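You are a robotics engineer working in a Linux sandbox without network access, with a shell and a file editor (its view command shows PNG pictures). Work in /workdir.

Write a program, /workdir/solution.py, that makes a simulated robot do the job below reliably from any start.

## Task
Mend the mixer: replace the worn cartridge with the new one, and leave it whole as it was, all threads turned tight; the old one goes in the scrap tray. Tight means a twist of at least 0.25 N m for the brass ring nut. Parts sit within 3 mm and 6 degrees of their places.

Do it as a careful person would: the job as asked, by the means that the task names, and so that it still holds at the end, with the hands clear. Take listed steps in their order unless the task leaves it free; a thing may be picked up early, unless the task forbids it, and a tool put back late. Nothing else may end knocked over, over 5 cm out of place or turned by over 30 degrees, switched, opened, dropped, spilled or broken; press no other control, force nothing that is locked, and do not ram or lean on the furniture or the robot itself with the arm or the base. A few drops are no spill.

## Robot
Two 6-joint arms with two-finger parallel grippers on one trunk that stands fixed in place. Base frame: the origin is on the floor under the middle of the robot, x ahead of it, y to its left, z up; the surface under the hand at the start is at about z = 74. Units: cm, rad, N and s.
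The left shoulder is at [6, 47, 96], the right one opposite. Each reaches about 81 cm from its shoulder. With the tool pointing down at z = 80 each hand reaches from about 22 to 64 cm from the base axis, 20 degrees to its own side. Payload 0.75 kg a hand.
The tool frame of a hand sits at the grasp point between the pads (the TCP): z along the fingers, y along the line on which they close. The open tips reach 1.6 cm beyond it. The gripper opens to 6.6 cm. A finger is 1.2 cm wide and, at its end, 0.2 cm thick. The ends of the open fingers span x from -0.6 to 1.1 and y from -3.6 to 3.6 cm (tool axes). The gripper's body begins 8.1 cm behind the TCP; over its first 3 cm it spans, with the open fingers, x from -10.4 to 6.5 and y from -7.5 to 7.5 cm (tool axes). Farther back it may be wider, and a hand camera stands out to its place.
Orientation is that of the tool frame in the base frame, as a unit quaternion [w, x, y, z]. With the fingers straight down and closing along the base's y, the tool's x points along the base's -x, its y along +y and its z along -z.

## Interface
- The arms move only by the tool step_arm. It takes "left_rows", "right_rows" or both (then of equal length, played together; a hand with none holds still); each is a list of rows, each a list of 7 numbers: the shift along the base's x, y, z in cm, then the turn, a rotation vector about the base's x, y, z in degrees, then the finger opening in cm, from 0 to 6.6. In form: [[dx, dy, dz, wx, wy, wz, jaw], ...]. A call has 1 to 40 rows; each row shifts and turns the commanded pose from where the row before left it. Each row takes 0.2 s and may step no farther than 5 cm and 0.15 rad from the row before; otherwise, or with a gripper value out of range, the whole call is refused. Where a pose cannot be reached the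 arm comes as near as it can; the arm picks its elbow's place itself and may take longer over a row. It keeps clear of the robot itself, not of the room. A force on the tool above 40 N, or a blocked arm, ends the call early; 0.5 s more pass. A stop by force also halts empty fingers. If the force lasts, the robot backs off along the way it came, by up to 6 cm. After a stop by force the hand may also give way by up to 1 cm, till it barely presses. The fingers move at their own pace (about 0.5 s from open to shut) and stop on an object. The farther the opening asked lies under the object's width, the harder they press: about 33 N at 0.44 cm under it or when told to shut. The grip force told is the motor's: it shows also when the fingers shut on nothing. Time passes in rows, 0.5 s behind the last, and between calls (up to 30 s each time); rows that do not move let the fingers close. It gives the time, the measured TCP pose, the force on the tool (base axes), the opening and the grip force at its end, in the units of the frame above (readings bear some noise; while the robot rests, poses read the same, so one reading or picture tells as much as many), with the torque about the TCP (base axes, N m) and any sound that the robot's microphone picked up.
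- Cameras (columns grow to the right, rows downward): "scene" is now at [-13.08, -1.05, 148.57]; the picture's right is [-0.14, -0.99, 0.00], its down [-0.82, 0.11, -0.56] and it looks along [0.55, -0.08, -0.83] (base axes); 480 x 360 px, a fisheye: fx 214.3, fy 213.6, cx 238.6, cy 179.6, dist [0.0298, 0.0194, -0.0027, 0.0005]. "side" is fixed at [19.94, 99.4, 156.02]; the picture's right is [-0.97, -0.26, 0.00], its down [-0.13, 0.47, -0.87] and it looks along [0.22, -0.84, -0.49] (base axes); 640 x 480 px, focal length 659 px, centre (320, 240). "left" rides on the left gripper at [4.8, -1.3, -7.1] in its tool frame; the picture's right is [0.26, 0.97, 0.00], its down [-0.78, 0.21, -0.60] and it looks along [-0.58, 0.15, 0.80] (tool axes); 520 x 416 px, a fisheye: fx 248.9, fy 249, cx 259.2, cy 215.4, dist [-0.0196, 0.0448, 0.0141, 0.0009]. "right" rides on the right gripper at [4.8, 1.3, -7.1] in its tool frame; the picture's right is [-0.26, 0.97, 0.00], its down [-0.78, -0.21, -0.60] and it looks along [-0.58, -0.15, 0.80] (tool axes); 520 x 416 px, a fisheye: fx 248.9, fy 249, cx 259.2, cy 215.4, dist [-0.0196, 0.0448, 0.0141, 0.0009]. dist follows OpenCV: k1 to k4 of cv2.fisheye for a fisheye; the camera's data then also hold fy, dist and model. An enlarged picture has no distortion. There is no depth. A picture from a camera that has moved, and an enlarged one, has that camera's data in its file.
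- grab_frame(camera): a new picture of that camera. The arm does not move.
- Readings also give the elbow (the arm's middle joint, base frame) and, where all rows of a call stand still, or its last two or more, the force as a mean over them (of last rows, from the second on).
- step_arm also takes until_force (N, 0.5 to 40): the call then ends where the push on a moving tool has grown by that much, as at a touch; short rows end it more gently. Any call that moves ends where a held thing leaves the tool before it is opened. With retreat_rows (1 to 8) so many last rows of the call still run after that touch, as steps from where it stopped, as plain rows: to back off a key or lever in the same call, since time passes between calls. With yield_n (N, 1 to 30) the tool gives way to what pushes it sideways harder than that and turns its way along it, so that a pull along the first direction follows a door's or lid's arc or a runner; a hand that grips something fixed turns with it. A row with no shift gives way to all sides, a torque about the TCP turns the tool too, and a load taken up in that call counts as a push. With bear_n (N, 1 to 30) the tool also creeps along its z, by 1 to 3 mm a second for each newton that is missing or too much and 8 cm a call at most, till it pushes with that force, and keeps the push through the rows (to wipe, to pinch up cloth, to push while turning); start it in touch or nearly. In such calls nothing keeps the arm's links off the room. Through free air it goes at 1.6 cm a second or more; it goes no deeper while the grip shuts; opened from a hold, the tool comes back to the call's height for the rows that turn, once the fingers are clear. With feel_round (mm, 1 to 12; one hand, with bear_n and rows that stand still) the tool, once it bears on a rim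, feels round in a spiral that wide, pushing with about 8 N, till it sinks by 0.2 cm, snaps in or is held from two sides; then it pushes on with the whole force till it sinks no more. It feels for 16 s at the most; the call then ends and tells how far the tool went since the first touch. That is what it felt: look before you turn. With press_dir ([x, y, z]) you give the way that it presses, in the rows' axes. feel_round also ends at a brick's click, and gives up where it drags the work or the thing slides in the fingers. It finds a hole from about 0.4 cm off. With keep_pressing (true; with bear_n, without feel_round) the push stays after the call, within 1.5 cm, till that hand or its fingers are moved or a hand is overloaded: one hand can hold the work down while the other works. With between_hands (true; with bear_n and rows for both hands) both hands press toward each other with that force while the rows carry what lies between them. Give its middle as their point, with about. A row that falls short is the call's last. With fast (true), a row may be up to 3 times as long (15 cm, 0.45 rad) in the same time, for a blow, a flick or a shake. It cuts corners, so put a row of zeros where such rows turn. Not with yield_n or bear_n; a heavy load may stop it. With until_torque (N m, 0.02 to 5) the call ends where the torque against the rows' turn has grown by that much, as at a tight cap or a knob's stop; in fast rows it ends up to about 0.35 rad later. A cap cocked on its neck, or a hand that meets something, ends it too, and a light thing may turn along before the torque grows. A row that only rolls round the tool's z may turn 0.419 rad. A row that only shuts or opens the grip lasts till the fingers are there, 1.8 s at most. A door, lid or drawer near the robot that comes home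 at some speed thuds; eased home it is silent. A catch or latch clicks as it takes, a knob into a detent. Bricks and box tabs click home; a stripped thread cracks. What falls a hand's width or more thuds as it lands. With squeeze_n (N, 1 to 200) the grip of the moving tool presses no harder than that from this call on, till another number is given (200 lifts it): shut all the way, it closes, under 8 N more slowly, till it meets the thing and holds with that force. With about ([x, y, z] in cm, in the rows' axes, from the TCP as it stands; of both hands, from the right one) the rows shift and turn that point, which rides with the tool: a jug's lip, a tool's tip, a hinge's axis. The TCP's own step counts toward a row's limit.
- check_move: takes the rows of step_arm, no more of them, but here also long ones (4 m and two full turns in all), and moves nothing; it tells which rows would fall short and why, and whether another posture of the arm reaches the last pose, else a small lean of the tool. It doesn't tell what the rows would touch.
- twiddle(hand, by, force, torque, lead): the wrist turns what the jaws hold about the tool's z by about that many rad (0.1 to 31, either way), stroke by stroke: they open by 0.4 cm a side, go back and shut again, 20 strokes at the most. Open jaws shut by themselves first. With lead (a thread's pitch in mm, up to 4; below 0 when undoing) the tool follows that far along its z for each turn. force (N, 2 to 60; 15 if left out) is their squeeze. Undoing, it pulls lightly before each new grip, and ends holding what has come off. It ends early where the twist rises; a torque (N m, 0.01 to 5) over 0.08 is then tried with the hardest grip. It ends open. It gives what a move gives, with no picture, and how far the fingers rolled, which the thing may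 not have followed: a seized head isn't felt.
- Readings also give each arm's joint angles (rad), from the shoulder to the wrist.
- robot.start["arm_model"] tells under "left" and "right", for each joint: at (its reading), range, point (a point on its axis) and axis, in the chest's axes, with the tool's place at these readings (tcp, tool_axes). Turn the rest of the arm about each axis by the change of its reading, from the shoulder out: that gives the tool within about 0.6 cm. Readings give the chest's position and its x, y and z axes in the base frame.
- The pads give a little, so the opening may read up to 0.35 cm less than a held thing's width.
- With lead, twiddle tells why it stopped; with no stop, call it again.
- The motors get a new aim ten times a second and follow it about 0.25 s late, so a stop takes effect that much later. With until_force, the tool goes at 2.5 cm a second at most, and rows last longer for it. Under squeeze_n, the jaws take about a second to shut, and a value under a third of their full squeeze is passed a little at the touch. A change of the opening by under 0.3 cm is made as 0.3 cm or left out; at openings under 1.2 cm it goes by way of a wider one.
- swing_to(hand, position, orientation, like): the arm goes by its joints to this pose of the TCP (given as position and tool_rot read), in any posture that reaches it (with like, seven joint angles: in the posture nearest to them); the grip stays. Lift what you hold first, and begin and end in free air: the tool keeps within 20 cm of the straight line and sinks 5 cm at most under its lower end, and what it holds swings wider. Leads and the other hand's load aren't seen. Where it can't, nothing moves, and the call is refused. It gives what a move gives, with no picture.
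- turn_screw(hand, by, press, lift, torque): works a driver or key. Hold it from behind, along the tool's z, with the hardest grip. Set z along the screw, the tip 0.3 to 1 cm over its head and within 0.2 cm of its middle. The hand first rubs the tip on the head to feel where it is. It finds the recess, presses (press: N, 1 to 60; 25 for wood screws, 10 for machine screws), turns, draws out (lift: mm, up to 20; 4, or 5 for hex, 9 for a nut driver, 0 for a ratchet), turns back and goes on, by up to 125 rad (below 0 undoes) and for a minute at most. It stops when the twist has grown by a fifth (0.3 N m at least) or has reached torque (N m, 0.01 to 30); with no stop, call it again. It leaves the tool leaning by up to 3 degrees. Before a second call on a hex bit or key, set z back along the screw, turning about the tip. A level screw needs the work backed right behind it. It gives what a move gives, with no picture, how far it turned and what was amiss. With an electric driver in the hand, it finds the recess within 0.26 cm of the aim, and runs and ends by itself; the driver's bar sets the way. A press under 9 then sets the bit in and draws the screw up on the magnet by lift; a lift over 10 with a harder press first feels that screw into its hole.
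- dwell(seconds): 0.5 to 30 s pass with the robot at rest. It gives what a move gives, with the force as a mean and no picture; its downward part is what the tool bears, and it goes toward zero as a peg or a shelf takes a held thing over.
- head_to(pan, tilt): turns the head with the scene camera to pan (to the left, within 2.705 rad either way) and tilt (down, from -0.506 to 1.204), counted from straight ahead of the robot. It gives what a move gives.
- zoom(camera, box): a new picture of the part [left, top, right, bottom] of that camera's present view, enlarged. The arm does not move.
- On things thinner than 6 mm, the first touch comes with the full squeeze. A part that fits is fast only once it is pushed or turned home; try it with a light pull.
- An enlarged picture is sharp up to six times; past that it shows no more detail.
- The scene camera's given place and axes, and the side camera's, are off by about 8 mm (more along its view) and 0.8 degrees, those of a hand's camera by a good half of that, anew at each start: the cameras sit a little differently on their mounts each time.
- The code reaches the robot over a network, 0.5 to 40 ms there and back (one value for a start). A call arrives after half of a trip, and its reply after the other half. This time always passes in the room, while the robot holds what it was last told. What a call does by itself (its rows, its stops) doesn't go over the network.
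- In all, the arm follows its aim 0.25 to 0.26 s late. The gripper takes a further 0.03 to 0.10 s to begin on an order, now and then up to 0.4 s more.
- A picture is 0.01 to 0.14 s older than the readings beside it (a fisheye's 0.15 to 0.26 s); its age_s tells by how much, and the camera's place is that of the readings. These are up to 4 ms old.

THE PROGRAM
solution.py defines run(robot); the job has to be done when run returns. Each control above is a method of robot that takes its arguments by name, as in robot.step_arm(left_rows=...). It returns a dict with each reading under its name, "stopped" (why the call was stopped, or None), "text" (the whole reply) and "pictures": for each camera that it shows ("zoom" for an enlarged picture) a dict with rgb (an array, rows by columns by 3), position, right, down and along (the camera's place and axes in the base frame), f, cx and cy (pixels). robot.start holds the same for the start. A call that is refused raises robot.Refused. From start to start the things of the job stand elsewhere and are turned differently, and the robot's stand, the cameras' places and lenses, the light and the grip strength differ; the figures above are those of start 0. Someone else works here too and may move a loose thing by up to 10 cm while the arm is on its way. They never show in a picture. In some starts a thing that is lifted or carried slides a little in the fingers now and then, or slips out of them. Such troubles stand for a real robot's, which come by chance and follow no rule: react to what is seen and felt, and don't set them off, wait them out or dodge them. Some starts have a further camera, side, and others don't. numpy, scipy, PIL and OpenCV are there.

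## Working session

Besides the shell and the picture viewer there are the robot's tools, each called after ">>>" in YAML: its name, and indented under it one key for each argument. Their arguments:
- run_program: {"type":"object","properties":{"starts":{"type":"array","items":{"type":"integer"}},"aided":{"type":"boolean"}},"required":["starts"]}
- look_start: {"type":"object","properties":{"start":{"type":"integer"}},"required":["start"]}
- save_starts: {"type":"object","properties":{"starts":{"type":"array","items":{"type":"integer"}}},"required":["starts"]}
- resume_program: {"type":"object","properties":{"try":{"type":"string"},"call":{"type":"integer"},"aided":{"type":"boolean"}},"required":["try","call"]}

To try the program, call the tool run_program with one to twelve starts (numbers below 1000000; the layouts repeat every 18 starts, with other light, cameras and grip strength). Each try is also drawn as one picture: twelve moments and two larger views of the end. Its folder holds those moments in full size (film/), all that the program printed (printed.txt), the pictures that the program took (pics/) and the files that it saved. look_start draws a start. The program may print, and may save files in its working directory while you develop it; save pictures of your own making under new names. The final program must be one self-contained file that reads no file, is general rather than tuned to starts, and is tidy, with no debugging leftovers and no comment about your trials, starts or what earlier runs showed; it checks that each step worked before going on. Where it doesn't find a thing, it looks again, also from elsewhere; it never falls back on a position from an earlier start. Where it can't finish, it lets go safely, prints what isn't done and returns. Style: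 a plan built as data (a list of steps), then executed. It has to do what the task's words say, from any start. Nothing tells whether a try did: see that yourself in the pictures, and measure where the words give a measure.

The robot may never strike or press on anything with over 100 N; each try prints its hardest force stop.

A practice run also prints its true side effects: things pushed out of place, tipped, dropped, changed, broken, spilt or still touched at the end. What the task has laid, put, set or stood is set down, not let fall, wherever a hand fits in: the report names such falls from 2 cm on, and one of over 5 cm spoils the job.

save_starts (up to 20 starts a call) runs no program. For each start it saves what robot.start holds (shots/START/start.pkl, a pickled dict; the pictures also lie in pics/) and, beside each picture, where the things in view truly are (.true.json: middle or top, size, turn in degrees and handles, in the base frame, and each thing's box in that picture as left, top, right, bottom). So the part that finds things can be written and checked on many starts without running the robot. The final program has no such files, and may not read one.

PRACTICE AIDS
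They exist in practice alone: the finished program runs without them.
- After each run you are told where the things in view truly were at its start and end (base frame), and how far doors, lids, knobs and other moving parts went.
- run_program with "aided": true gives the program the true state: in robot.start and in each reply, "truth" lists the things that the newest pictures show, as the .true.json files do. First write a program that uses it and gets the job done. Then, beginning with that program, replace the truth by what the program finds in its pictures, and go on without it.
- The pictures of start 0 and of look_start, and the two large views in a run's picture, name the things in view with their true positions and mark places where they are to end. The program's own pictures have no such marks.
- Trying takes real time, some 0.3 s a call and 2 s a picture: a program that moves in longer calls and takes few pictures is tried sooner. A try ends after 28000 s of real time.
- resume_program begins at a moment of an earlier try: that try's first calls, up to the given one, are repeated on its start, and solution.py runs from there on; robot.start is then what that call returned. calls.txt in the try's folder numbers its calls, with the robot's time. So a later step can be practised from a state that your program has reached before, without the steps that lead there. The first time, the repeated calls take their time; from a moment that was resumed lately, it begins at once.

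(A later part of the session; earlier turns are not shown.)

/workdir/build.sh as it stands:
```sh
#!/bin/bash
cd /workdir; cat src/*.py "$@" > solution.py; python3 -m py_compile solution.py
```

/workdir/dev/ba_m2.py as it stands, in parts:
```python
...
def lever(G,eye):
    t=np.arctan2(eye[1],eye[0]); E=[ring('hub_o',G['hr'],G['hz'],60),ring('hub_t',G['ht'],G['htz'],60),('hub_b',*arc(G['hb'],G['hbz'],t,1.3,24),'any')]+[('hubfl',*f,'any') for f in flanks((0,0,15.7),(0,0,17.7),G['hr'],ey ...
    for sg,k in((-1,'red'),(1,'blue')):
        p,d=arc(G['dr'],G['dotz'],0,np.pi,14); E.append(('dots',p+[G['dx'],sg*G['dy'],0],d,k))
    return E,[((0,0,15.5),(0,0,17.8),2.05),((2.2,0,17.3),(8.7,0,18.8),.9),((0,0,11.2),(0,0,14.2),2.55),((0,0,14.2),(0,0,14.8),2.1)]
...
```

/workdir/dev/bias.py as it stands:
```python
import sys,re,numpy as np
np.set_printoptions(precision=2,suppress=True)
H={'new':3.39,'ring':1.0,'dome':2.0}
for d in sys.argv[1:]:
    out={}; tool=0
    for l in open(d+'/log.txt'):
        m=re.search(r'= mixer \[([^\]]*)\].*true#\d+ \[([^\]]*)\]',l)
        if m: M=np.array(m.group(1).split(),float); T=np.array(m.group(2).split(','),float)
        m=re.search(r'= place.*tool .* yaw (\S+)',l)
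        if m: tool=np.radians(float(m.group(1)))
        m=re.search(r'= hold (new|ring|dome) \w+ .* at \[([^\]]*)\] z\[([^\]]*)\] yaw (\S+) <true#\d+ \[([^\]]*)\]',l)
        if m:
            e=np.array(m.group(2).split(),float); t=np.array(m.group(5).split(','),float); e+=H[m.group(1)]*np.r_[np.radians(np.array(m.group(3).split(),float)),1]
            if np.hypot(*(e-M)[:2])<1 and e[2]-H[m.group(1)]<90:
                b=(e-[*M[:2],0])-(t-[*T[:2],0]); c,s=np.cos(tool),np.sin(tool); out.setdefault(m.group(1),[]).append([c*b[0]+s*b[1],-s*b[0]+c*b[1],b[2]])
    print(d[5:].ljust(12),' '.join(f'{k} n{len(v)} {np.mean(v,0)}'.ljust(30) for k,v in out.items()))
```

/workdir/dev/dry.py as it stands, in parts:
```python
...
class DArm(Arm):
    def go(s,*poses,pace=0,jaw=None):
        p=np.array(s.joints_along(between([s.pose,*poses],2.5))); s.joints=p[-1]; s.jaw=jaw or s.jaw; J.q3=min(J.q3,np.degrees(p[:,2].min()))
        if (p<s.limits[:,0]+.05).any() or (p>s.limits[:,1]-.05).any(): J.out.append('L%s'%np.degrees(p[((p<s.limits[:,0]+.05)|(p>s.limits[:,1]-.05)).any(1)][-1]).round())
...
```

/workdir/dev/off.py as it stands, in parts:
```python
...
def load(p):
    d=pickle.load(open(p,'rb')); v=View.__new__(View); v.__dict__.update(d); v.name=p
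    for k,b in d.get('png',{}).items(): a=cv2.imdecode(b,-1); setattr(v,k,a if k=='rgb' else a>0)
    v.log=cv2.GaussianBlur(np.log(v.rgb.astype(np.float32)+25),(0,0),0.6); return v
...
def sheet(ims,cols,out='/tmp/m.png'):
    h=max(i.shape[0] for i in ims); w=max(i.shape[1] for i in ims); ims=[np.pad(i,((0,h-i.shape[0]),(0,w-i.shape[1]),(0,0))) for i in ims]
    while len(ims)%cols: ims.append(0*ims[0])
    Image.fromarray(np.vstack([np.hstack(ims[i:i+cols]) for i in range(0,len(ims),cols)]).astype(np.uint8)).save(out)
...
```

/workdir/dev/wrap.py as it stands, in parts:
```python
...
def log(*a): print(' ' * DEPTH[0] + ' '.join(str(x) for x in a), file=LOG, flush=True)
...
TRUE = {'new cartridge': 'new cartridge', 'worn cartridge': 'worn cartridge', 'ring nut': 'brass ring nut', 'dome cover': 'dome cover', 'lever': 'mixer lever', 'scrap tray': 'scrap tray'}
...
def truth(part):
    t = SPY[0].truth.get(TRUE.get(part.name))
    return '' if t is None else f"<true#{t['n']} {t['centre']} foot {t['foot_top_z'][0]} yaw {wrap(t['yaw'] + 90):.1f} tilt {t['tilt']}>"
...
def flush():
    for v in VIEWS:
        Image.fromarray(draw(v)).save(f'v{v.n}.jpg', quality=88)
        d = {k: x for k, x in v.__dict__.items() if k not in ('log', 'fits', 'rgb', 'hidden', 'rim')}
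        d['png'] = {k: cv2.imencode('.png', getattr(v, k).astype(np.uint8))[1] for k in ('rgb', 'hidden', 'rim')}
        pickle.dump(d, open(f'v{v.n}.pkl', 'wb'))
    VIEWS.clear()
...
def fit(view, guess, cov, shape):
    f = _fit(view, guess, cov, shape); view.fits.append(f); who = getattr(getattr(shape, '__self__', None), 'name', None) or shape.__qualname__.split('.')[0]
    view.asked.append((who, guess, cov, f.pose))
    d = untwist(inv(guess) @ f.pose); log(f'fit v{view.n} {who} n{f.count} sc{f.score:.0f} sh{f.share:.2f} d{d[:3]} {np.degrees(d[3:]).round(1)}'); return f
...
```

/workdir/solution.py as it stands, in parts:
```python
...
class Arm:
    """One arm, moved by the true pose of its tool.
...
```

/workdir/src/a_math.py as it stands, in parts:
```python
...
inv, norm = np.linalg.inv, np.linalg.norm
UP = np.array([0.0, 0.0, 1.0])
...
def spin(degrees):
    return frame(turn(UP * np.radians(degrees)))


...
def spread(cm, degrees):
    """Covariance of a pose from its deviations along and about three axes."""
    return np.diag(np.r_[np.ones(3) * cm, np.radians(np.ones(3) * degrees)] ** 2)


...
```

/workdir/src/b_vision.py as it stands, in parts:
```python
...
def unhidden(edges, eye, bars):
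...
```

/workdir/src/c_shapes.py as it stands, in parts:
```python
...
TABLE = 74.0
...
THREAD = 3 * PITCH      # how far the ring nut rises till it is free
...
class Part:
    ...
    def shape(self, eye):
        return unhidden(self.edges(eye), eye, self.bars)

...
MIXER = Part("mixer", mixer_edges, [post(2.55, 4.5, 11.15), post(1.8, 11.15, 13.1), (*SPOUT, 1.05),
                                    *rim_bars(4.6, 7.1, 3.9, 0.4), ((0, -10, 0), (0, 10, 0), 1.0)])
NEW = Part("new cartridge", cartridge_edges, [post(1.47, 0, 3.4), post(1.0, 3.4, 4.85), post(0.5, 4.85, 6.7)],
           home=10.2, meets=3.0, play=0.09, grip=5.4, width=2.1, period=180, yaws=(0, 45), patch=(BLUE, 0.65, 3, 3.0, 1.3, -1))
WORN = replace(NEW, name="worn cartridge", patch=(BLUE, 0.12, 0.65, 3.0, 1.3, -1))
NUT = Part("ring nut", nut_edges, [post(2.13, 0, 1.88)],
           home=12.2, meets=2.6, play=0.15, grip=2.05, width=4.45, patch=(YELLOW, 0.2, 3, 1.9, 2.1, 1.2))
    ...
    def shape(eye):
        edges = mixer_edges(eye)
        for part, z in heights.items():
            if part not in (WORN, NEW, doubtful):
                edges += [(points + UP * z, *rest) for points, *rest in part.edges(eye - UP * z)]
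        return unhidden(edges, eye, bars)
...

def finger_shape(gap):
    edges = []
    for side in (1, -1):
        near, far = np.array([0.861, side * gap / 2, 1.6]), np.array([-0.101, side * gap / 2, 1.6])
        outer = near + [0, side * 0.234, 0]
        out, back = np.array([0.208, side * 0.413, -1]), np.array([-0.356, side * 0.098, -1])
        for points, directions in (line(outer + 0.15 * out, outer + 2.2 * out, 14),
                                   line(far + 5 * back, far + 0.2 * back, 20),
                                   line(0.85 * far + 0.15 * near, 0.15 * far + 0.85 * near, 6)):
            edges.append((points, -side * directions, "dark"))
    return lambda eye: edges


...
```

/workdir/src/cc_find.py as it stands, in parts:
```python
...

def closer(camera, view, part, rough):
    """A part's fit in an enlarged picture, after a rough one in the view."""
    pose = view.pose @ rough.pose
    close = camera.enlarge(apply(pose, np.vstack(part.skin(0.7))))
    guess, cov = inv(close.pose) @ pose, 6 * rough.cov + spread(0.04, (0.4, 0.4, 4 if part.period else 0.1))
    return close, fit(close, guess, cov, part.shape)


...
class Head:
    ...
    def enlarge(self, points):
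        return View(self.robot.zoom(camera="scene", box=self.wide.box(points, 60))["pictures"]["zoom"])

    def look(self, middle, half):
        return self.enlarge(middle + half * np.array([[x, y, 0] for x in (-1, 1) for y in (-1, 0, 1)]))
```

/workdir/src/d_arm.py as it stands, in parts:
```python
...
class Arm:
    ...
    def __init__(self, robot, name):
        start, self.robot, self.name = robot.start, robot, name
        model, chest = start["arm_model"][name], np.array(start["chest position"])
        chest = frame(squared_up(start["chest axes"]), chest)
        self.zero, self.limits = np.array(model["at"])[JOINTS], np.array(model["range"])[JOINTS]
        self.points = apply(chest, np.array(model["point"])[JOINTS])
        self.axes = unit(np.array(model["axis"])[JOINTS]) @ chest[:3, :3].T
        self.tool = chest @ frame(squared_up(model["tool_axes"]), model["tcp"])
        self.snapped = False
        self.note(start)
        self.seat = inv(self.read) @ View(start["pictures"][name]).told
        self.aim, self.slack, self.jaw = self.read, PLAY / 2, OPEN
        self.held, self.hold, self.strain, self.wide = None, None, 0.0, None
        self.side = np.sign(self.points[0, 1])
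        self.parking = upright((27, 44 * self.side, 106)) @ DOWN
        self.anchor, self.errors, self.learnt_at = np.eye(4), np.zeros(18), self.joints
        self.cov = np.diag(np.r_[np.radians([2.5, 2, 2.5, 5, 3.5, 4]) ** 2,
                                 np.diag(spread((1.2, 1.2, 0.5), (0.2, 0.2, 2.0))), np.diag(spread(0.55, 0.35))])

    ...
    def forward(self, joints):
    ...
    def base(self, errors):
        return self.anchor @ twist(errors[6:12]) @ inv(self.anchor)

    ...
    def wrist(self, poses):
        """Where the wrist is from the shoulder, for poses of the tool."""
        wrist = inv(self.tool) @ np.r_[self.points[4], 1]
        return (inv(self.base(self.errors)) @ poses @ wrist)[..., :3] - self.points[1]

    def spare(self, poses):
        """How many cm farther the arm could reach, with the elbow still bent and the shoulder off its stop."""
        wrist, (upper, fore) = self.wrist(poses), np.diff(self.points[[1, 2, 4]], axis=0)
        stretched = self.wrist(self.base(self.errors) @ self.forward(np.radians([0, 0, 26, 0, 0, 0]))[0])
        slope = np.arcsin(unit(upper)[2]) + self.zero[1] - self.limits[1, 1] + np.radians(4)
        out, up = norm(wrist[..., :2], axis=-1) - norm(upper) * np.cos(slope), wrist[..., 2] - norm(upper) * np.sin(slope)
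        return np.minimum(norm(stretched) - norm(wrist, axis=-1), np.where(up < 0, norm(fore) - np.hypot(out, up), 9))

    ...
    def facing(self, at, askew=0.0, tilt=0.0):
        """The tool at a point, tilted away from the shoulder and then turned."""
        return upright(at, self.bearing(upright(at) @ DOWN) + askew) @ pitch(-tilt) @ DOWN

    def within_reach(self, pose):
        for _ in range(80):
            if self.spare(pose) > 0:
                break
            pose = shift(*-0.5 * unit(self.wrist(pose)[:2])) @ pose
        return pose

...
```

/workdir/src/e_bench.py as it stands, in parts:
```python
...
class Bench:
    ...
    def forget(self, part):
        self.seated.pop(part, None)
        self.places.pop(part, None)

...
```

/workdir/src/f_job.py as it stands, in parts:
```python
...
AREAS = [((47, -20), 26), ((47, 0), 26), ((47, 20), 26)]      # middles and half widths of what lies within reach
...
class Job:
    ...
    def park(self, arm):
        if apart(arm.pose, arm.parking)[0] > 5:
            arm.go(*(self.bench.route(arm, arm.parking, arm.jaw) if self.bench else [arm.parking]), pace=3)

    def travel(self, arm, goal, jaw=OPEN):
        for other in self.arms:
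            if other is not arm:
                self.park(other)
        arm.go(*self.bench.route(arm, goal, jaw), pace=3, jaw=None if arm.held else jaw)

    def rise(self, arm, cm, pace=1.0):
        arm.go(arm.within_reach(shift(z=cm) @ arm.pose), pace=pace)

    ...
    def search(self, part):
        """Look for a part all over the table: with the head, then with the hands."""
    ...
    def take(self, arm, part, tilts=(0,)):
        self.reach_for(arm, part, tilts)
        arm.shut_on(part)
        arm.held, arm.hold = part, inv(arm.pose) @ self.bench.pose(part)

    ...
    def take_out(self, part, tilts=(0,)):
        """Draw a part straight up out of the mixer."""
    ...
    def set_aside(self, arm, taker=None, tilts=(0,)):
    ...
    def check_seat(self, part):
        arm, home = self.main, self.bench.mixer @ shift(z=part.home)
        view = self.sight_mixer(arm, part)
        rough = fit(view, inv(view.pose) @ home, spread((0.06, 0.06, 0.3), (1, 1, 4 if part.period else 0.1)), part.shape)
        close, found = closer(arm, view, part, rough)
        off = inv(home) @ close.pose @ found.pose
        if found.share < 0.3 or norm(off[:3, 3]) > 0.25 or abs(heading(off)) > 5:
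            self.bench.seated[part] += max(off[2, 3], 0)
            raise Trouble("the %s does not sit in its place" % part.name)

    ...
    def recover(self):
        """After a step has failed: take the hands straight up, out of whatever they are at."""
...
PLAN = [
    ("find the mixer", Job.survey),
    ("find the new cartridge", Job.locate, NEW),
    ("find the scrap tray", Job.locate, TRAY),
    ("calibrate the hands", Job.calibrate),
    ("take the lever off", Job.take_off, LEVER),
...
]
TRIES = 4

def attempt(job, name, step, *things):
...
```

```bash
cd /workdir && sed -i 's/J.q3=min(J.q3,np.degrees(p\[:,2\].min()))/J.q3=min(J.q3,np.degrees(p[:,2].min())); (np.degrees(p[:,2].min())<24) and J.out.append(f"<q3 {np.degrees(p[:,2]).round()} {poses[-1][:3,3]}>")/' dev/dry.py && ONLY="6" python3 -m cProfile -s cumtime dev/dry.py | head -40 | cut -c1-600
```

```text
6 59s q3 16 room 1.6 top 19 <q3 [ 16.  41.  53.  62.  69.  76.  82.  87.  91.  96. 100. 103. 106. 109. 111. 113. 115. 116. 117.] [ 27.  44. 106.]> r:leve(34,-34) t0 r2.6 r:dome(40,-12) t0 r2.2 r:ring(41,-4) t0 r2.4 r:worn(35,1) t0 r2.9 l:worn(46,9) t0 r1.6 r:new (35,1) t28 r2.8 (take dome r2.0)
         11811606 function calls (11796053 primitive calls) in 60.620 seconds

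   Ordered by: cumulative time

   ncalls  tottime  percall  cumtime  percall filename:lineno(function)
    406/1    0.010    0.000   60.623   60.623 {built-in method builtins.exec}
        1    0.003    0.003   60.623   60.623 dry.py:1(<module>)
        5    0.000    0.000   28.317    5.663 f_job.py:216(fetch)
       13    2.108    0.162   27.476    2.114 e_bench.py:104(best_spot)
       22    0.002    0.000   26.805    1.218 dry.py:23(travel)
     9524   15.618    0.002   25.336    0.003 e_bench.py:61(room)
       47    0.008    0.000   25.105    0.534 e_bench.py:127(route)
       47    0.453    0.010   23.605    0.502 a_math.py:114(cheapest_way)
        3    0.000    0.000   23.575    7.858 f_job.py:347(take_off)
        4    0.000    0.000   23.332    5.833 f_job.py:380(put_on)
     9268    0.135    0.000   23.012    0.002 e_bench.py:140(cost)
       91    0.051    0.001   21.093    0.232 e_bench.py:74(merits)
       10    0.000    0.000   20.749    2.075 dry.py:30(take)
       10    0.000    0.000   20.670    2.067 f_job.py:168(take)
       10    0.001    0.000   20.664    2.066 f_job.py:147(reach_for)
       26    0.051    0.002   20.021    0.770 e_bench.py:97(setting_merits)
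     9890    0.111    0.000   18.053    0.002 e_bench.py:137(tool)
     9833    0.137    0.000   17.784    0.002 d_arm.py:97(within_reach)
    13682    1.558    0.000   17.198    0.001 d_arm.py:77(spare)
        5    0.000    0.000   16.471    3.294 f_job.py:207(set_aside)
        6    0.000    0.000   15.793    2.632 f_job.py:173(pick_up)
       22    0.001    0.000   15.338    0.697 f_job.py:26(travel)
    20535    0.015    0.000   11.839    0.001 {built-in method builtins.max}
        7    0.000    0.000   11.821    1.689 f_job.py:348(merit)
        1    0.000    0.000   11.423   11.423 f_job.py:356(scrap)
   467985    9.320    0.000    9.320    0.000 {method 'reduce' of 'numpy.ufunc' objects}
    17839    2.443    0.000    9.216    0.001 d_arm.py:39(forward)
   126223    4.758    0.000    7.342    0.000 _linalg.py:2623(norm)
    31385    0.790    0.000    6.456    0.000 d_arm.py:72(wrist)
        4    0.000    0.000    5.104    1.276 f_job.py:185(take_out)
        6    0.001    0.000    4.389    0.731 dry.py:27(set_down)
        6    0.001    0.000    4.301    0.717 f_job.py:194(set_down)
   122071    1.946    0.000    4.096    0.000 _linalg.py:557(inv)
        4    0.001    0.000    3.928    0.982 f_job.py:288(enter)
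```

```bash
cd /workdir && python3 - <<'E'
def sub(f,a,b):
    s=open(f).read(); assert s.count(a)>=1,(f,a); open(f,'w').write(s.replace(a,b,1))
A='src/d_arm.py'
sub(A,'''        stretched = self.wrist(self.base(self.errors) @ self.forward(np.radians([0, 0, 26, 0, 0, 0]))[0])
''','')
sub(A,'np.minimum(norm(stretched) - norm(wrist, axis=-1)','np.minimum(self.stretch - norm(wrist, axis=-1)')
sub(A,'''        self.cov = np.diag(np.r_''','''        self.stretch = norm(self.wrist(self.forward(np.radians([0, 0, 26, 0, 0, 0]))[0]))
        self.cov = np.diag(np.r_''')
E
ONLY="6" python3 dev/dry.py | cut -c1-100; ./build.sh dev/wrap.py
```

```text
6 37s q3 16 room 1.6 top 19 <q3 [ 16.  41.  53.  62.  69.  76.  82.  87.  91.  96. 100. 103. 106. 10
```

>>> run_program:
  starts: [118,112,115,109,116,114]
  aided: true

```text
start 118: the program ran to its end; ended at 894 s after 562 calls; force stops 0; side effects: none; picture: runs/039_start118/film.png
truly, at the start (base frame, cm): new cartridge middle [30.4, -2.9, 77.4], turned -35.0 degrees; dome cover middle [42.0, -7.0, 87.2], turned -125.0 degrees; mixer lever middle [44.6, -8.8, 91.4], turned -125.0 degrees; scrap tray top [33.8, 15.6, 74.4], turned 158.0 degrees; scrap tray middle [33.8, 15.6, 75.2], turned 158.0 degrees
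truly, at the end (base frame, cm): new cartridge middle [42.0, -7.0, 87.6], turned -125.0 degrees; brass ring nut middle [42.0, -7.0, 87.2], turned 63.0 degrees; dome cover middle [42.0, -7.0, 87.2], turned -163.0 degrees; mixer lever middle [44.6, -8.8, 91.4], turned -124.0 degrees; worn cartridge middle [34.6, 15.3, 77.8], turned -31.0 degrees; scrap tray top [33.8, 15.6, 74.4], turned 158.0 degrees; scrap tray middle [33.8, 15.6, 75.2], turned 158.0 degrees
The mixer is mended.

start 112: the program ran to its end; ended at 1076 s after 671 calls; force stops 0; side effects: none; picture: runs/039_start112/film.png
truly, at the start (base frame, cm): new cartridge middle [33.8, 0.0, 77.4], turned -139.0 degrees; dome cover middle [42.0, -12.0, 87.2], turned -125.0 degrees; mixer lever middle [44.6, -13.8, 91.4], turned -125.0 degrees; scrap tray top [48.1, 7.8, 74.4], turned -122.0 degrees; scrap tray middle [48.1, 7.8, 75.2], turned -122.0 degrees
truly, at the end (base frame, cm): new cartridge middle [42.0, -12.0, 87.6], turned -125.0 degrees; dome cover middle [42.0, -12.0, 87.2], turned -141.0 degrees; mixer lever middle [44.7, -13.8, 91.4], turned -124.0 degrees; worn cartridge middle [48.2, 7.8, 77.8], turned -62.0 degrees; scrap tray top [48.1, 7.8, 74.4], turned -122.0 degrees
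put the worn cartridge in the scrap tray: the fingers did not close on the worn cartridge
screw the ring nut on: the ring nut slipped out of the hand
The mixer is mended.

start 115: the program ran to its end; ended at 1043 s after 617 calls; force stops 0; side effects: none; picture: runs/039_start115/film.png
truly, at the start (base frame, cm): new cartridge middle [28.6, -12.2, 77.4], turned -22.0 degrees; dome cover middle [42.0, -17.0, 87.2], turned -125.0 degrees; mixer lever middle [44.6, -18.8, 91.4], turned -125.0 degrees; scrap tray top [33.5, -1.4, 74.4], turned 113.0 degrees; scrap tray middle [33.5, -1.4, 75.2], turned 113.0 degrees; tap leaflet middle [61.6, 16.5, 87.3], turned -91.0 degrees
truly, at the end (base frame, cm): new cartridge middle [42.0, -17.0, 87.6], turned -124.0 degrees; dome cover middle [42.0, -17.0, 87.2], turned -132.0 degrees; mixer lever middle [44.6, -18.8, 91.4], turned -125.0 degrees; worn cartridge middle [33.4, -1.0, 77.8], turned -102.0 degrees; scrap tray top [33.5, -1.4, 74.4], turned 113.0 degrees
The mixer is mended.

start 109: the program ran to its end; ended at 1178 s after 665 calls; force stops 0; side effects: none; picture: runs/039_start109/film.png
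truly, at the start (base frame, cm): new cartridge middle [39.6, 12.3, 77.4], turned 63.0 degrees; dome cover middle [37.0, -7.0, 87.2], turned -125.0 degrees; mixer lever middle [39.6, -8.8, 91.4], turned -125.0 degrees; scrap tray top [44.2, 25.9, 74.4], turned -67.0 degrees; scrap tray middle [44.2, 25.9, 75.2], turned -67.0 degrees; tap leaflet middle [68.6, 21.0, 87.3], turned -76.0 degrees
truly, at the end (base frame, cm): new cartridge middle [37.0, -7.0, 87.6], turned 57.0 degrees; brass ring nut middle [36.1, -19.9, 75.0], turned 41.0 degrees; dome cover middle [30.2, 3.2, 76.0], turned -60.0 degrees; mixer lever middle [28.5, -21.7, 75.9], turned -134.0 degrees; worn cartridge middle [44.6, 26.1, 77.8], turned -46.0 degrees; scrap tray top [44.2, 25.9, 74.4], turned -67.0 degrees; scrap tray middle [44.2, 25.9, 75.2], turned -67.0 degrees; dome nut middle [51.0, 62.0, 75.0], turned 90.0 degrees; fork grid middle [58.5, -48.0, 75.3], turned 0.0 degrees
put the new cartridge in: the new cartridge does not sit in its place
put the new cartridge in: the new cartridge does not sit in its place
put the new cartridge in: the new cartridge does not sit in its place
put the new cartridge in: the new cartridge does not sit in its place
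Not done: put the new cartridge in; screw the ring nut on; press the dome cover on; press the lever on

start 116: the program ran to its end; ended at 1026 s after 653 calls; force stops 0; side effects: none; picture: runs/039_start116/film.png
truly, at the start (base frame, cm): new cartridge middle [52.0, 5.7, 77.4], turned -135.0 degrees; dome cover middle [42.0, -12.0, 87.2], turned -125.0 degrees; mixer lever middle [44.6, -13.8, 91.4], turned -125.0 degrees; scrap tray top [39.8, 26.1, 74.4], turned -90.0 degrees; scrap tray middle [39.8, 26.1, 75.2], turned -90.0 degrees; tap leaflet middle [68.6, 19.0, 87.3], turned -92.0 degrees
truly, at the end (base frame, cm): new cartridge middle [42.0, -12.0, 87.6], turned -124.0 degrees; dome cover middle [42.0, -12.0, 87.2], turned -122.0 degrees; mixer lever middle [44.6, -13.8, 91.4], turned -125.0 degrees; worn cartridge middle [39.8, 26.2, 77.8], turned -29.0 degrees; scrap tray top [39.8, 26.1, 74.4], turned -90.0 degrees; scrap tray middle [39.8, 26.1, 75.2], turned -90.0 degrees
The mixer is mended.

start 114: the program ran to its end; ended at 983 s after 595 calls; force stops 0; side effects: none; picture: runs/039_start114/film.png
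truly, at the start (base frame, cm): new cartridge middle [56.8, -3.6, 77.4], turned 146.0 degrees; dome cover middle [47.0, -22.0, 87.2], turned -125.0 degrees; mixer lever middle [49.6, -23.8, 91.4], turned -125.0 degrees; scrap tray top [45.5, 9.1, 74.4], turned -83.0 degrees; scrap tray middle [45.5, 9.1, 75.2], turned -83.0 degrees
truly, at the end (base frame, cm): new cartridge middle [47.0, -22.0, 87.6], turned 55.0 degrees; brass ring nut middle [47.0, -22.0, 87.2], turned -32.0 degrees; dome cover middle [47.0, -22.0, 87.2], turned -164.0 degrees; mixer lever middle [49.6, -23.8, 91.4], turned -125.0 degrees; worn cartridge middle [45.7, 8.9, 77.8], turned -89.0 degrees; scrap tray top [45.5, 9.1, 74.4], turned -83.0 degrees
The mixer is mended.
```

```bash
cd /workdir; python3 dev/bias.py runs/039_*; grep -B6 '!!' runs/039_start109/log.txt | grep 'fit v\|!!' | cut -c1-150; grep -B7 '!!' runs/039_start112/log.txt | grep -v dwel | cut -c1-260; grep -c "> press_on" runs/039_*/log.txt
```

```text
039_start109 new n14 [ 0.    0.   -0.05]   
039_start112 new n3 [-0.    0.03 -0.01]     ring n2 [ 0.02 -0.04 -0.04]    dome n2 [-0.    0.04 -0.08]   
039_start114 new n2 [ 0.01  0.   -0.02]     ring n1 [-0.02  0.   -0.02]    dome n1 [ 0.02 -0.   -0.09]   
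039_start115 new n5 [ 0.01  0.02 -0.05]     ring n1 [ 0.02 -0.01  0.03]    dome n2 [ 0.01 -0.05 -0.02]   
039_start116 new n5 [ 0.01  0.03 -0.07]     ring n1 [-0.01  0.06 -0.04]    dome n1 [ 0.02  0.06 -0.02]   
039_start118 new n2 [ 0.01  0.   -0.07]     ring n1 [-0.04 -0.04  0.06]    dome n1 [-0.04 -0.01  0.03]   
    fit v406 mixer_shape n287 sc158 sh0.55 d[-0.02  0.02 -0.02] [-0. -0. -0.]
  fit v406 new cartridge n237 sc97 sh0.41 d[-0.01 -0.02  0.08] [ 0.6  0.2 -1.6]
  fit v407 new cartridge n237 sc68 sh0.29 d[ 0.01 -0.03  0.06] [ 0.  -0.1  1. ]
  !! the new cartridge does not sit in its place
    fit v486 mixer_shape n281 sc156 sh0.56 d[-0.    0.02  0.01] [-0.1  0.  -0.1]
  fit v486 new cartridge n238 sc102 sh0.43 d[0.03 0.01 0.02] [0.3 0.3 0.5]
  fit v487 new cartridge n238 sc68 sh0.29 d[ 0.03 -0.02  0.04] [ 0.1 -0.3  0.6]
  !! the new cartridge does not sit in its place
    fit v585 mixer_shape n282 sc156 sh0.55 d[-0.01 -0.    0.01] [-0.  -0.   0.1]
  fit v585 new cartridge n238 sc98 sh0.41 d[0.02 0.01 0.04] [0.7 0.1 0.3]
  fit v586 new cartridge n238 sc70 sh0.30 d[ 0.02 -0.03 -0.05] [-0.3 -0.3  0.3]
  !! the new cartridge does not sit in its place
    fit v661 mixer_shape n282 sc152 sh0.54 d[ 0.   -0.06  0.  ] [-0.1  0.  -0.1]
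  fit v661 new cartridge n239 sc98 sh0.41 d[ 0.01  0.01 -0.  ] [0.2 0.1 0.6]
  fit v662 new cartridge n239 sc71 sh0.30 d[ 0.03 -0.01  0.03] [ 0.2 -0.3  1.2]
  !! the new cartridge does not sit in its place
      fit v200 mixer_shape n291 sc160 sh0.55 d[0.01 0.04 0.01] [ 0.1  0.  -0.1]
      = place True err [-0.7 -0.3  0.3  2.8  0.2  1. ] [-0.02 -0.65  0.01] tool [ 41.37 -12.12  92.59] z[0.2 0.1] yaw 45.1
     #201 r n5 d[-0.03 -0.   -2.99] w[0.  0.1 0.3]  t=358.1 p=[42.15, -11.72, 89.47] F=[1.6, 2.2, 4.9] Tz=0.03 gap=6.52 gf=0.0 
     = z 89.59 strain -0.01
   #202 r n2 d[0. 0. 0.] w[0. 0. 0.]  t=359.5 p=[42.12, -11.73, 89.2] F=[-2.3, -2.6, 2.6] Tz=0.01 gap=2.83 gf=33.3 
   !! the fingers did not close on the worn cartridge
--
      fit v353 ring nut n154 sc97 sh0.65 d[0.03 0.1  0.16] [-0.   0.1 -0. ]
      = sight ring nut [ 38.35 -25.03  74.  ] z[0. 0.] yaw 0.0 <true#353 [39.1, -24.9, 75.0] foot 74.0 yaw 157.0 tilt 0>
      #354 r n5 d[-0.05 -0.01 -2.89] w[0.  0.  0.1]  t=602.1 p=[39.08, -24.88, 75.99] F=[1.3, 1.6, 4.7] Tz=-0.04 gap=6.59 gf=0.0 
      = z 76.12 strain 0.07
    #355 r n2 d[0. 0. 0.] w[0. 0. 0.]  t=603.6 p=[39.09, -24.95, 75.88] F=[-5.3, -4.8, 5.7] Tz=0.04 gap=4.33 gf=33.2 
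   > rise  right 3.50 @355
    #356 r n5 d[0.6  0.37 4.69] w[ 0.8 -1.4 -0.1]  t=605.7 p=[39.02, -25.13, 79.26] F=[2.6, 0.6, 0.7] Tz=-0.12 gap=0.0 gf=23.8 stopped in row 5 (right hand): the held thing left the tool; the commanded pose is now the measured one
    !! the ring nut slipped out of the hand
runs/039_start109/log.txt:0
runs/039_start112/log.txt:2
runs/039_start114/log.txt:1
runs/039_start115/log.txt:2
runs/039_start116/log.txt:2
runs/039_start118/log.txt:2
```

```bash
cd /workdir && cat > dev/shares.py <<'E'
import re,glob,sys,numpy as np
D={}
for f in sys.argv[1:]:
    L=open(f+'/log.txt').read().split('\n'); ctx=''; fits=[]
    for l in L:
        m=re.search(r'fit v(\d+) (.*?) n(\d+) sc(\S+) sh(\S+)',l)
        if m: fits.append((int(m.group(1)),m.group(2),float(m.group(4)),float(m.group(5)))); continue
        m=re.search(r'> sight +(\w+)',l)
        if m: cam=m.group(1)
        k=None
        if '= hold' in l: k='hold'
        elif '= sight' in l and 'False' not in l: k='sight-'+('head' if cam=='Head' else 'hand')
        elif '====' in l and ctx=='seat' or 'not sit' in l: k='seat'
        elif '= place' in l: D.setdefault(('mixer',''),[]).append((fits[-1][3],fits[-1][2],0,0))
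        if '> check_seat' in l: ctx='seat'
        if k and len(fits)>1:
            z=fits[-1]; r=max((x for x in fits[-5:-1] if x[1]==z[1] and x[0]<z[0]),key=lambda x:(x[0],x[2]),default=None)
            if r: D.setdefault((k,z[1]),[]).append((r[3],r[2],z[3],z[2]))
            ctx=''
for k in sorted(D):
    a=np.array(D[k]); p=np.percentile(a,[0,5,50],axis=0)
    print(k[0].ljust(11),k[1].ljust(15),len(a),'rough sh',p[:,0].round(2),'sc',p[:,1].round(),'close sh',p[:,2].round(2),'sc',p[:,3].round())
E
python3 dev/shares.py runs/038_* runs/039_*
```

```text
hold        dome cover      106 rough sh [0.33 0.57 0.72] sc [19. 52. 64.] close sh [0.3  0.52 0.64] sc [30. 46. 59.]
hold        lever           95 rough sh [0.58 0.6  0.67] sc [63. 64. 73.] close sh [0.61 0.62 0.71] sc [65. 69. 80.]
hold        new cartridge   99 rough sh [0.46 0.49 0.58] sc [70. 80. 95.] close sh [0.38 0.41 0.51] sc [68. 72. 89.]
hold        ring nut        73 rough sh [0.43 0.55 0.68] sc [44. 69. 85.] close sh [0.52 0.56 0.63] sc [67. 73. 83.]
hold        worn cartridge  54 rough sh [0.51 0.54 0.6 ] sc [75. 80. 93.] close sh [0.42 0.45 0.5 ] sc [71. 75. 86.]
mixer                       616 rough sh [0.38 0.49 0.59] sc [ 55.  85. 162.] close sh [0. 0. 0.] sc [0. 0. 0.]
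seat        dome cover      13 rough sh [0.51 0.53 0.58] sc [55. 57. 64.] close sh [0.48 0.51 0.58] sc [54. 56. 62.]
seat        lever           13 rough sh [0.57 0.59 0.68] sc [83. 85. 97.] close sh [0.66 0.68 0.78] sc [ 95.  98. 106.]
seat        new cartridge   19 rough sh [0.41 0.41 0.51] sc [ 94.  97. 116.] close sh [0.29 0.29 0.37] sc [68. 68. 86.]
seat        ring nut        14 rough sh [0.49 0.5  0.57] sc [76. 76. 88.] close sh [0.5  0.5  0.54] sc [76. 77. 84.]
sight-hand  dome cover      52 rough sh [0.5  0.55 0.64] sc [41. 58. 70.] close sh [0.59 0.59 0.65] sc [54. 64. 69.]
sight-hand  lever           43 rough sh [0.53 0.55 0.66] sc [78. 80. 95.] close sh [0.65 0.65 0.73] sc [ 93.  93. 105.]
sight-hand  new cartridge   75 rough sh [0.39 0.41 0.52] sc [ 85.  94. 121.] close sh [0.34 0.36 0.45] sc [ 80.  83. 106.]
sight-hand  ring nut        48 rough sh [0.5  0.53 0.6 ] sc [78. 82. 94.] close sh [0.61 0.63 0.7 ] sc [ 95.  96. 108.]
sight-hand  scrap tray      23 rough sh [0.61 0.72 0.9 ] sc [33. 34. 44.] close sh [0.66 0.68 0.77] sc [40. 40. 48.]
sight-hand  worn cartridge  43 rough sh [0.41 0.42 0.52] sc [ 93. 100. 122.] close sh [0.32 0.35 0.41] sc [75. 82. 95.]
sight-head  new cartridge   18 rough sh [0.54 0.56 0.6 ] sc [116. 120. 135.] close sh [0.45 0.48 0.54] sc [103. 107. 122.]
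sight-head  ring nut        1 rough sh [0.74 0.74 0.74] sc [116. 116. 116.] close sh [0.66 0.66 0.66] sc [102. 102. 102.]
sight-head  scrap tray      18 rough sh [0.41 0.53 0.74] sc [13. 16. 40.] close sh [0.34 0.34 0.78] sc [24. 25. 54.]
```

```bash
cd /workdir && python3 - <<'E'
exec(open('/workdir/dev/off.py').read())
import re
ims=[]
for run in ('039_start114','039_start116','039_start118','038_start9'):
    L=open(f'runs/{run}/log.txt').read()
    ns=re.findall(r'fit v(\d+) lever[^\n]*\n *= sight',L)
    for n in ns[:1]+ns[-1:]:
        ims.append(cv2.resize(np.clip(load(f'runs/{run}/v{n}.pkl').rgb*1.6,0,255).astype(np.uint8),(330,330)))
sheet(ims,4)
E
```

```text
(no output)
```

View /tmp/m.png

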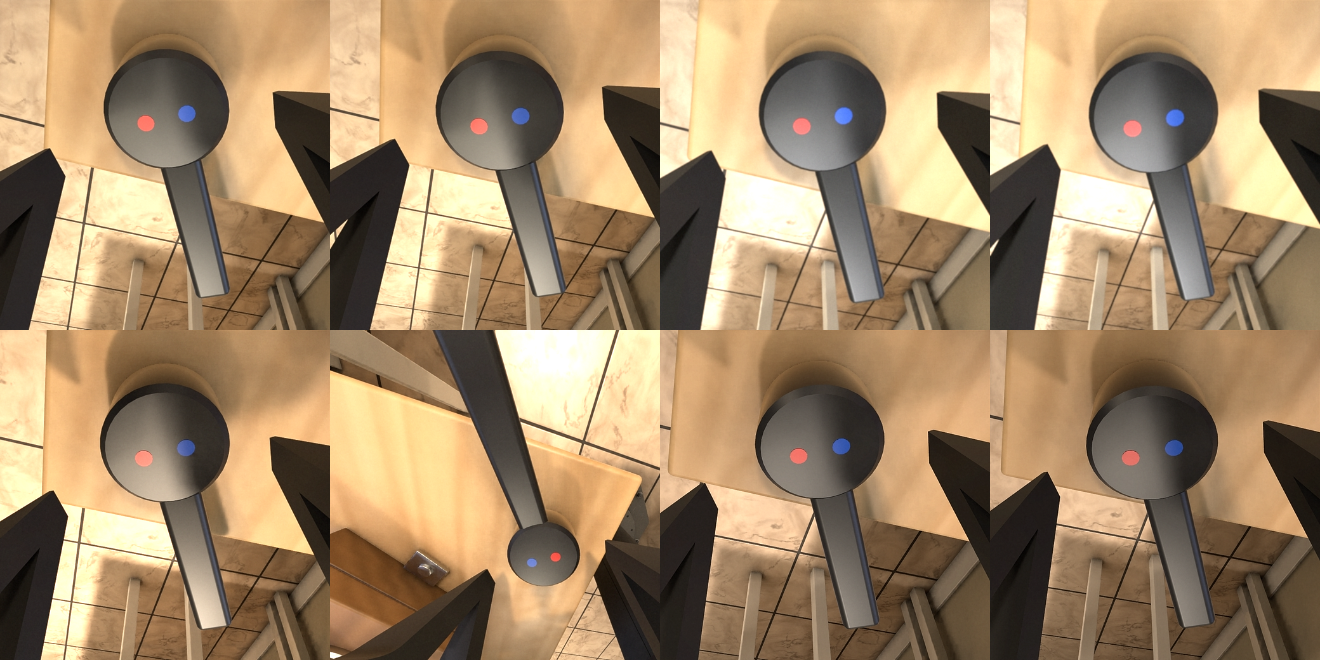

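```bash
cd /workdir && python3 - <<'E'
def sub(f,a,b):
    s=open(f).read(); assert s.count(a)>=1,(f,a); open(f,'w').write(s.replace(a,b,1))
sub('src/cc_find.py','''    return close, fit(close, guess, cov, part.shape)
''','''    found = fit(close, guess, cov, shape or part.shape)
    found.share = (found.share + rough.share) / 2
    return close, found
''')
sub('src/cc_find.py','def closer(camera, view, part, rough):','def closer(camera, view, part, rough, shape=None):')
sub('src/c_shapes.py','grip=5.4','grip=5.5')
sub('src/f_job.py','TRIES = 4','TRIES = 6')
sub('src/f_job.py','''        rough = fit(view, inv(view.pose) @ home, spread((0.06, 0.06, 0.3), (1, 1, 4 if part.period else 0.1)), part.shape)
        close, found = closer(arm, view, part, rough)
''','''        shape = seated_shape(part)
        rough = fit(view, inv(view.pose) @ home, spread((0.06, 0.06, 0.3), (1, 1, 4 if part.period else 0.1)), shape)
        close, found = closer(arm, view, part, rough, shape)
''')
sub('src/c_shapes.py','''def finger_shape(gap):''','''def seated_shape(part):
    """What shows of a part in the mixer."""
    bars = [(a - UP * part.home, b - UP * part.home, radius) for a, b, radius in MIXER.bars[:2]]
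    return lambda eye: unhidden(part.shape(eye), eye, bars)


def finger_shape(gap):''')
E
cat > dev/inject.py <<'E'

# dev only: imitate a slip-out by opening the fingers after so many rows of a carry
DROP = {}
_play = Arm.play
def play(s, rows, **o):
    if s.held and s.held.name in DROP:
        k = DROP[s.held.name]
        if k >= len(rows): DROP[s.held.name] -= len(rows)
        else:
            del DROP[s.held.name]; rows = [list(r) for r in rows[:k + 3]]
            for r in rows[k:]: r[6] = min(s.held.width + 0.5, 6.6)
            log('DROP', s.held.name)
            rows += [[0] * 6 + [rows[-1][6]]] * 2
            part, s.held = s.held, None
            _play(s, rows); DROPPED.append((s.pose @ s.hold)[:3, 3]); s.held = part
            _play(s, [[0] * 6 + [0]] * 2)
    return _play(s, rows, **o)
Arm.play = play
DROPPED = []
E
cat > dev/drop.py <<'E'

def _run(robot):
    job = Job(robot); rng = np.random.default_rng(int(abs(robot.start['right_position'][0]) * 1000))
    for step in PLAN[:4]: attempt(job, *step)
    for name, step, part in PLAN[4:8]:
        DROP[part.name] = int(rng.integers(7, 22)); k = DROP[part.name]; DROPPED.clear()
        for tries in range(3):
            try: step(job, part); break
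            except Trouble as e:
                job.recover()
                if DROPPED: break
        if not DROPPED: print(part.name, 'no drop'); DROP.clear(); continue
        robot.dwell(seconds=4)
        for a in job.arms: job.park(a)
        n0 = robot.n
        for m, h in AREAS: job.head.look(np.array([*m, TABLE]), h)
        t = robot.truth.get(TRUE[part.name]); c = np.array(t['centre']); M = np.array(T0)
        rel = lambda p: (spin(35)[:3, :3] @ (p - [*M[:2], 74])).round(1)
        print(part.name[:5], f'row {k} from', rel(DROPPED[0]), 'to', rel(c) if t['n'] > n0 else 'unseen', 'tilt', t['tilt'])
        if t['n'] > n0 and 73 < c[2] < 95:
            c0 = c + job.bench.mixer[:3, 3] - [*M[:2], 74]
            job.head.look(c0, 12); job.head.look(c0, 6)
            for arm in sorted(job.arms, key=lambda a: norm(a.points[1] - c))[:1]:
                for up, ask in ((22, 0), (11, 40)):
                    try:
                        job.travel(arm, arm.within_reach(arm.facing([*c0[:2], max(c0[2] + up, 99 * (norm(rel(c)[:2]) < 13))], ask)))
                        arm.look(); arm.enlarge(c0 + 5 * np.array([[1, 1, 0], [-1, -1, 0], [1, -1, 0], [-1, 1, 0]]))
                    except Trouble: pass
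            if norm(rel(c)[:2]) < 4 and c[2] > 85:
                job.bench.seated[part] = part.home + THREAD * (part is NUT)
                try: job.take_out(part) if part is not NUT else (job.take(job.main, part), job.bench.forget(part), job.rise(job.main, 6)); job.set_aside(job.main)
                except Trouble as e: print(e); return
        flush()
_survey = Job.survey
T0 = []
def survey(job): _survey(job); T0[:] = SPY[0].truth['dome cover']['centre']
PLAN[0] = (PLAN[0][0], survey)
E
./build.sh dev/wrap.py dev/inject.py dev/drop.py
```

```text
(no output)
```

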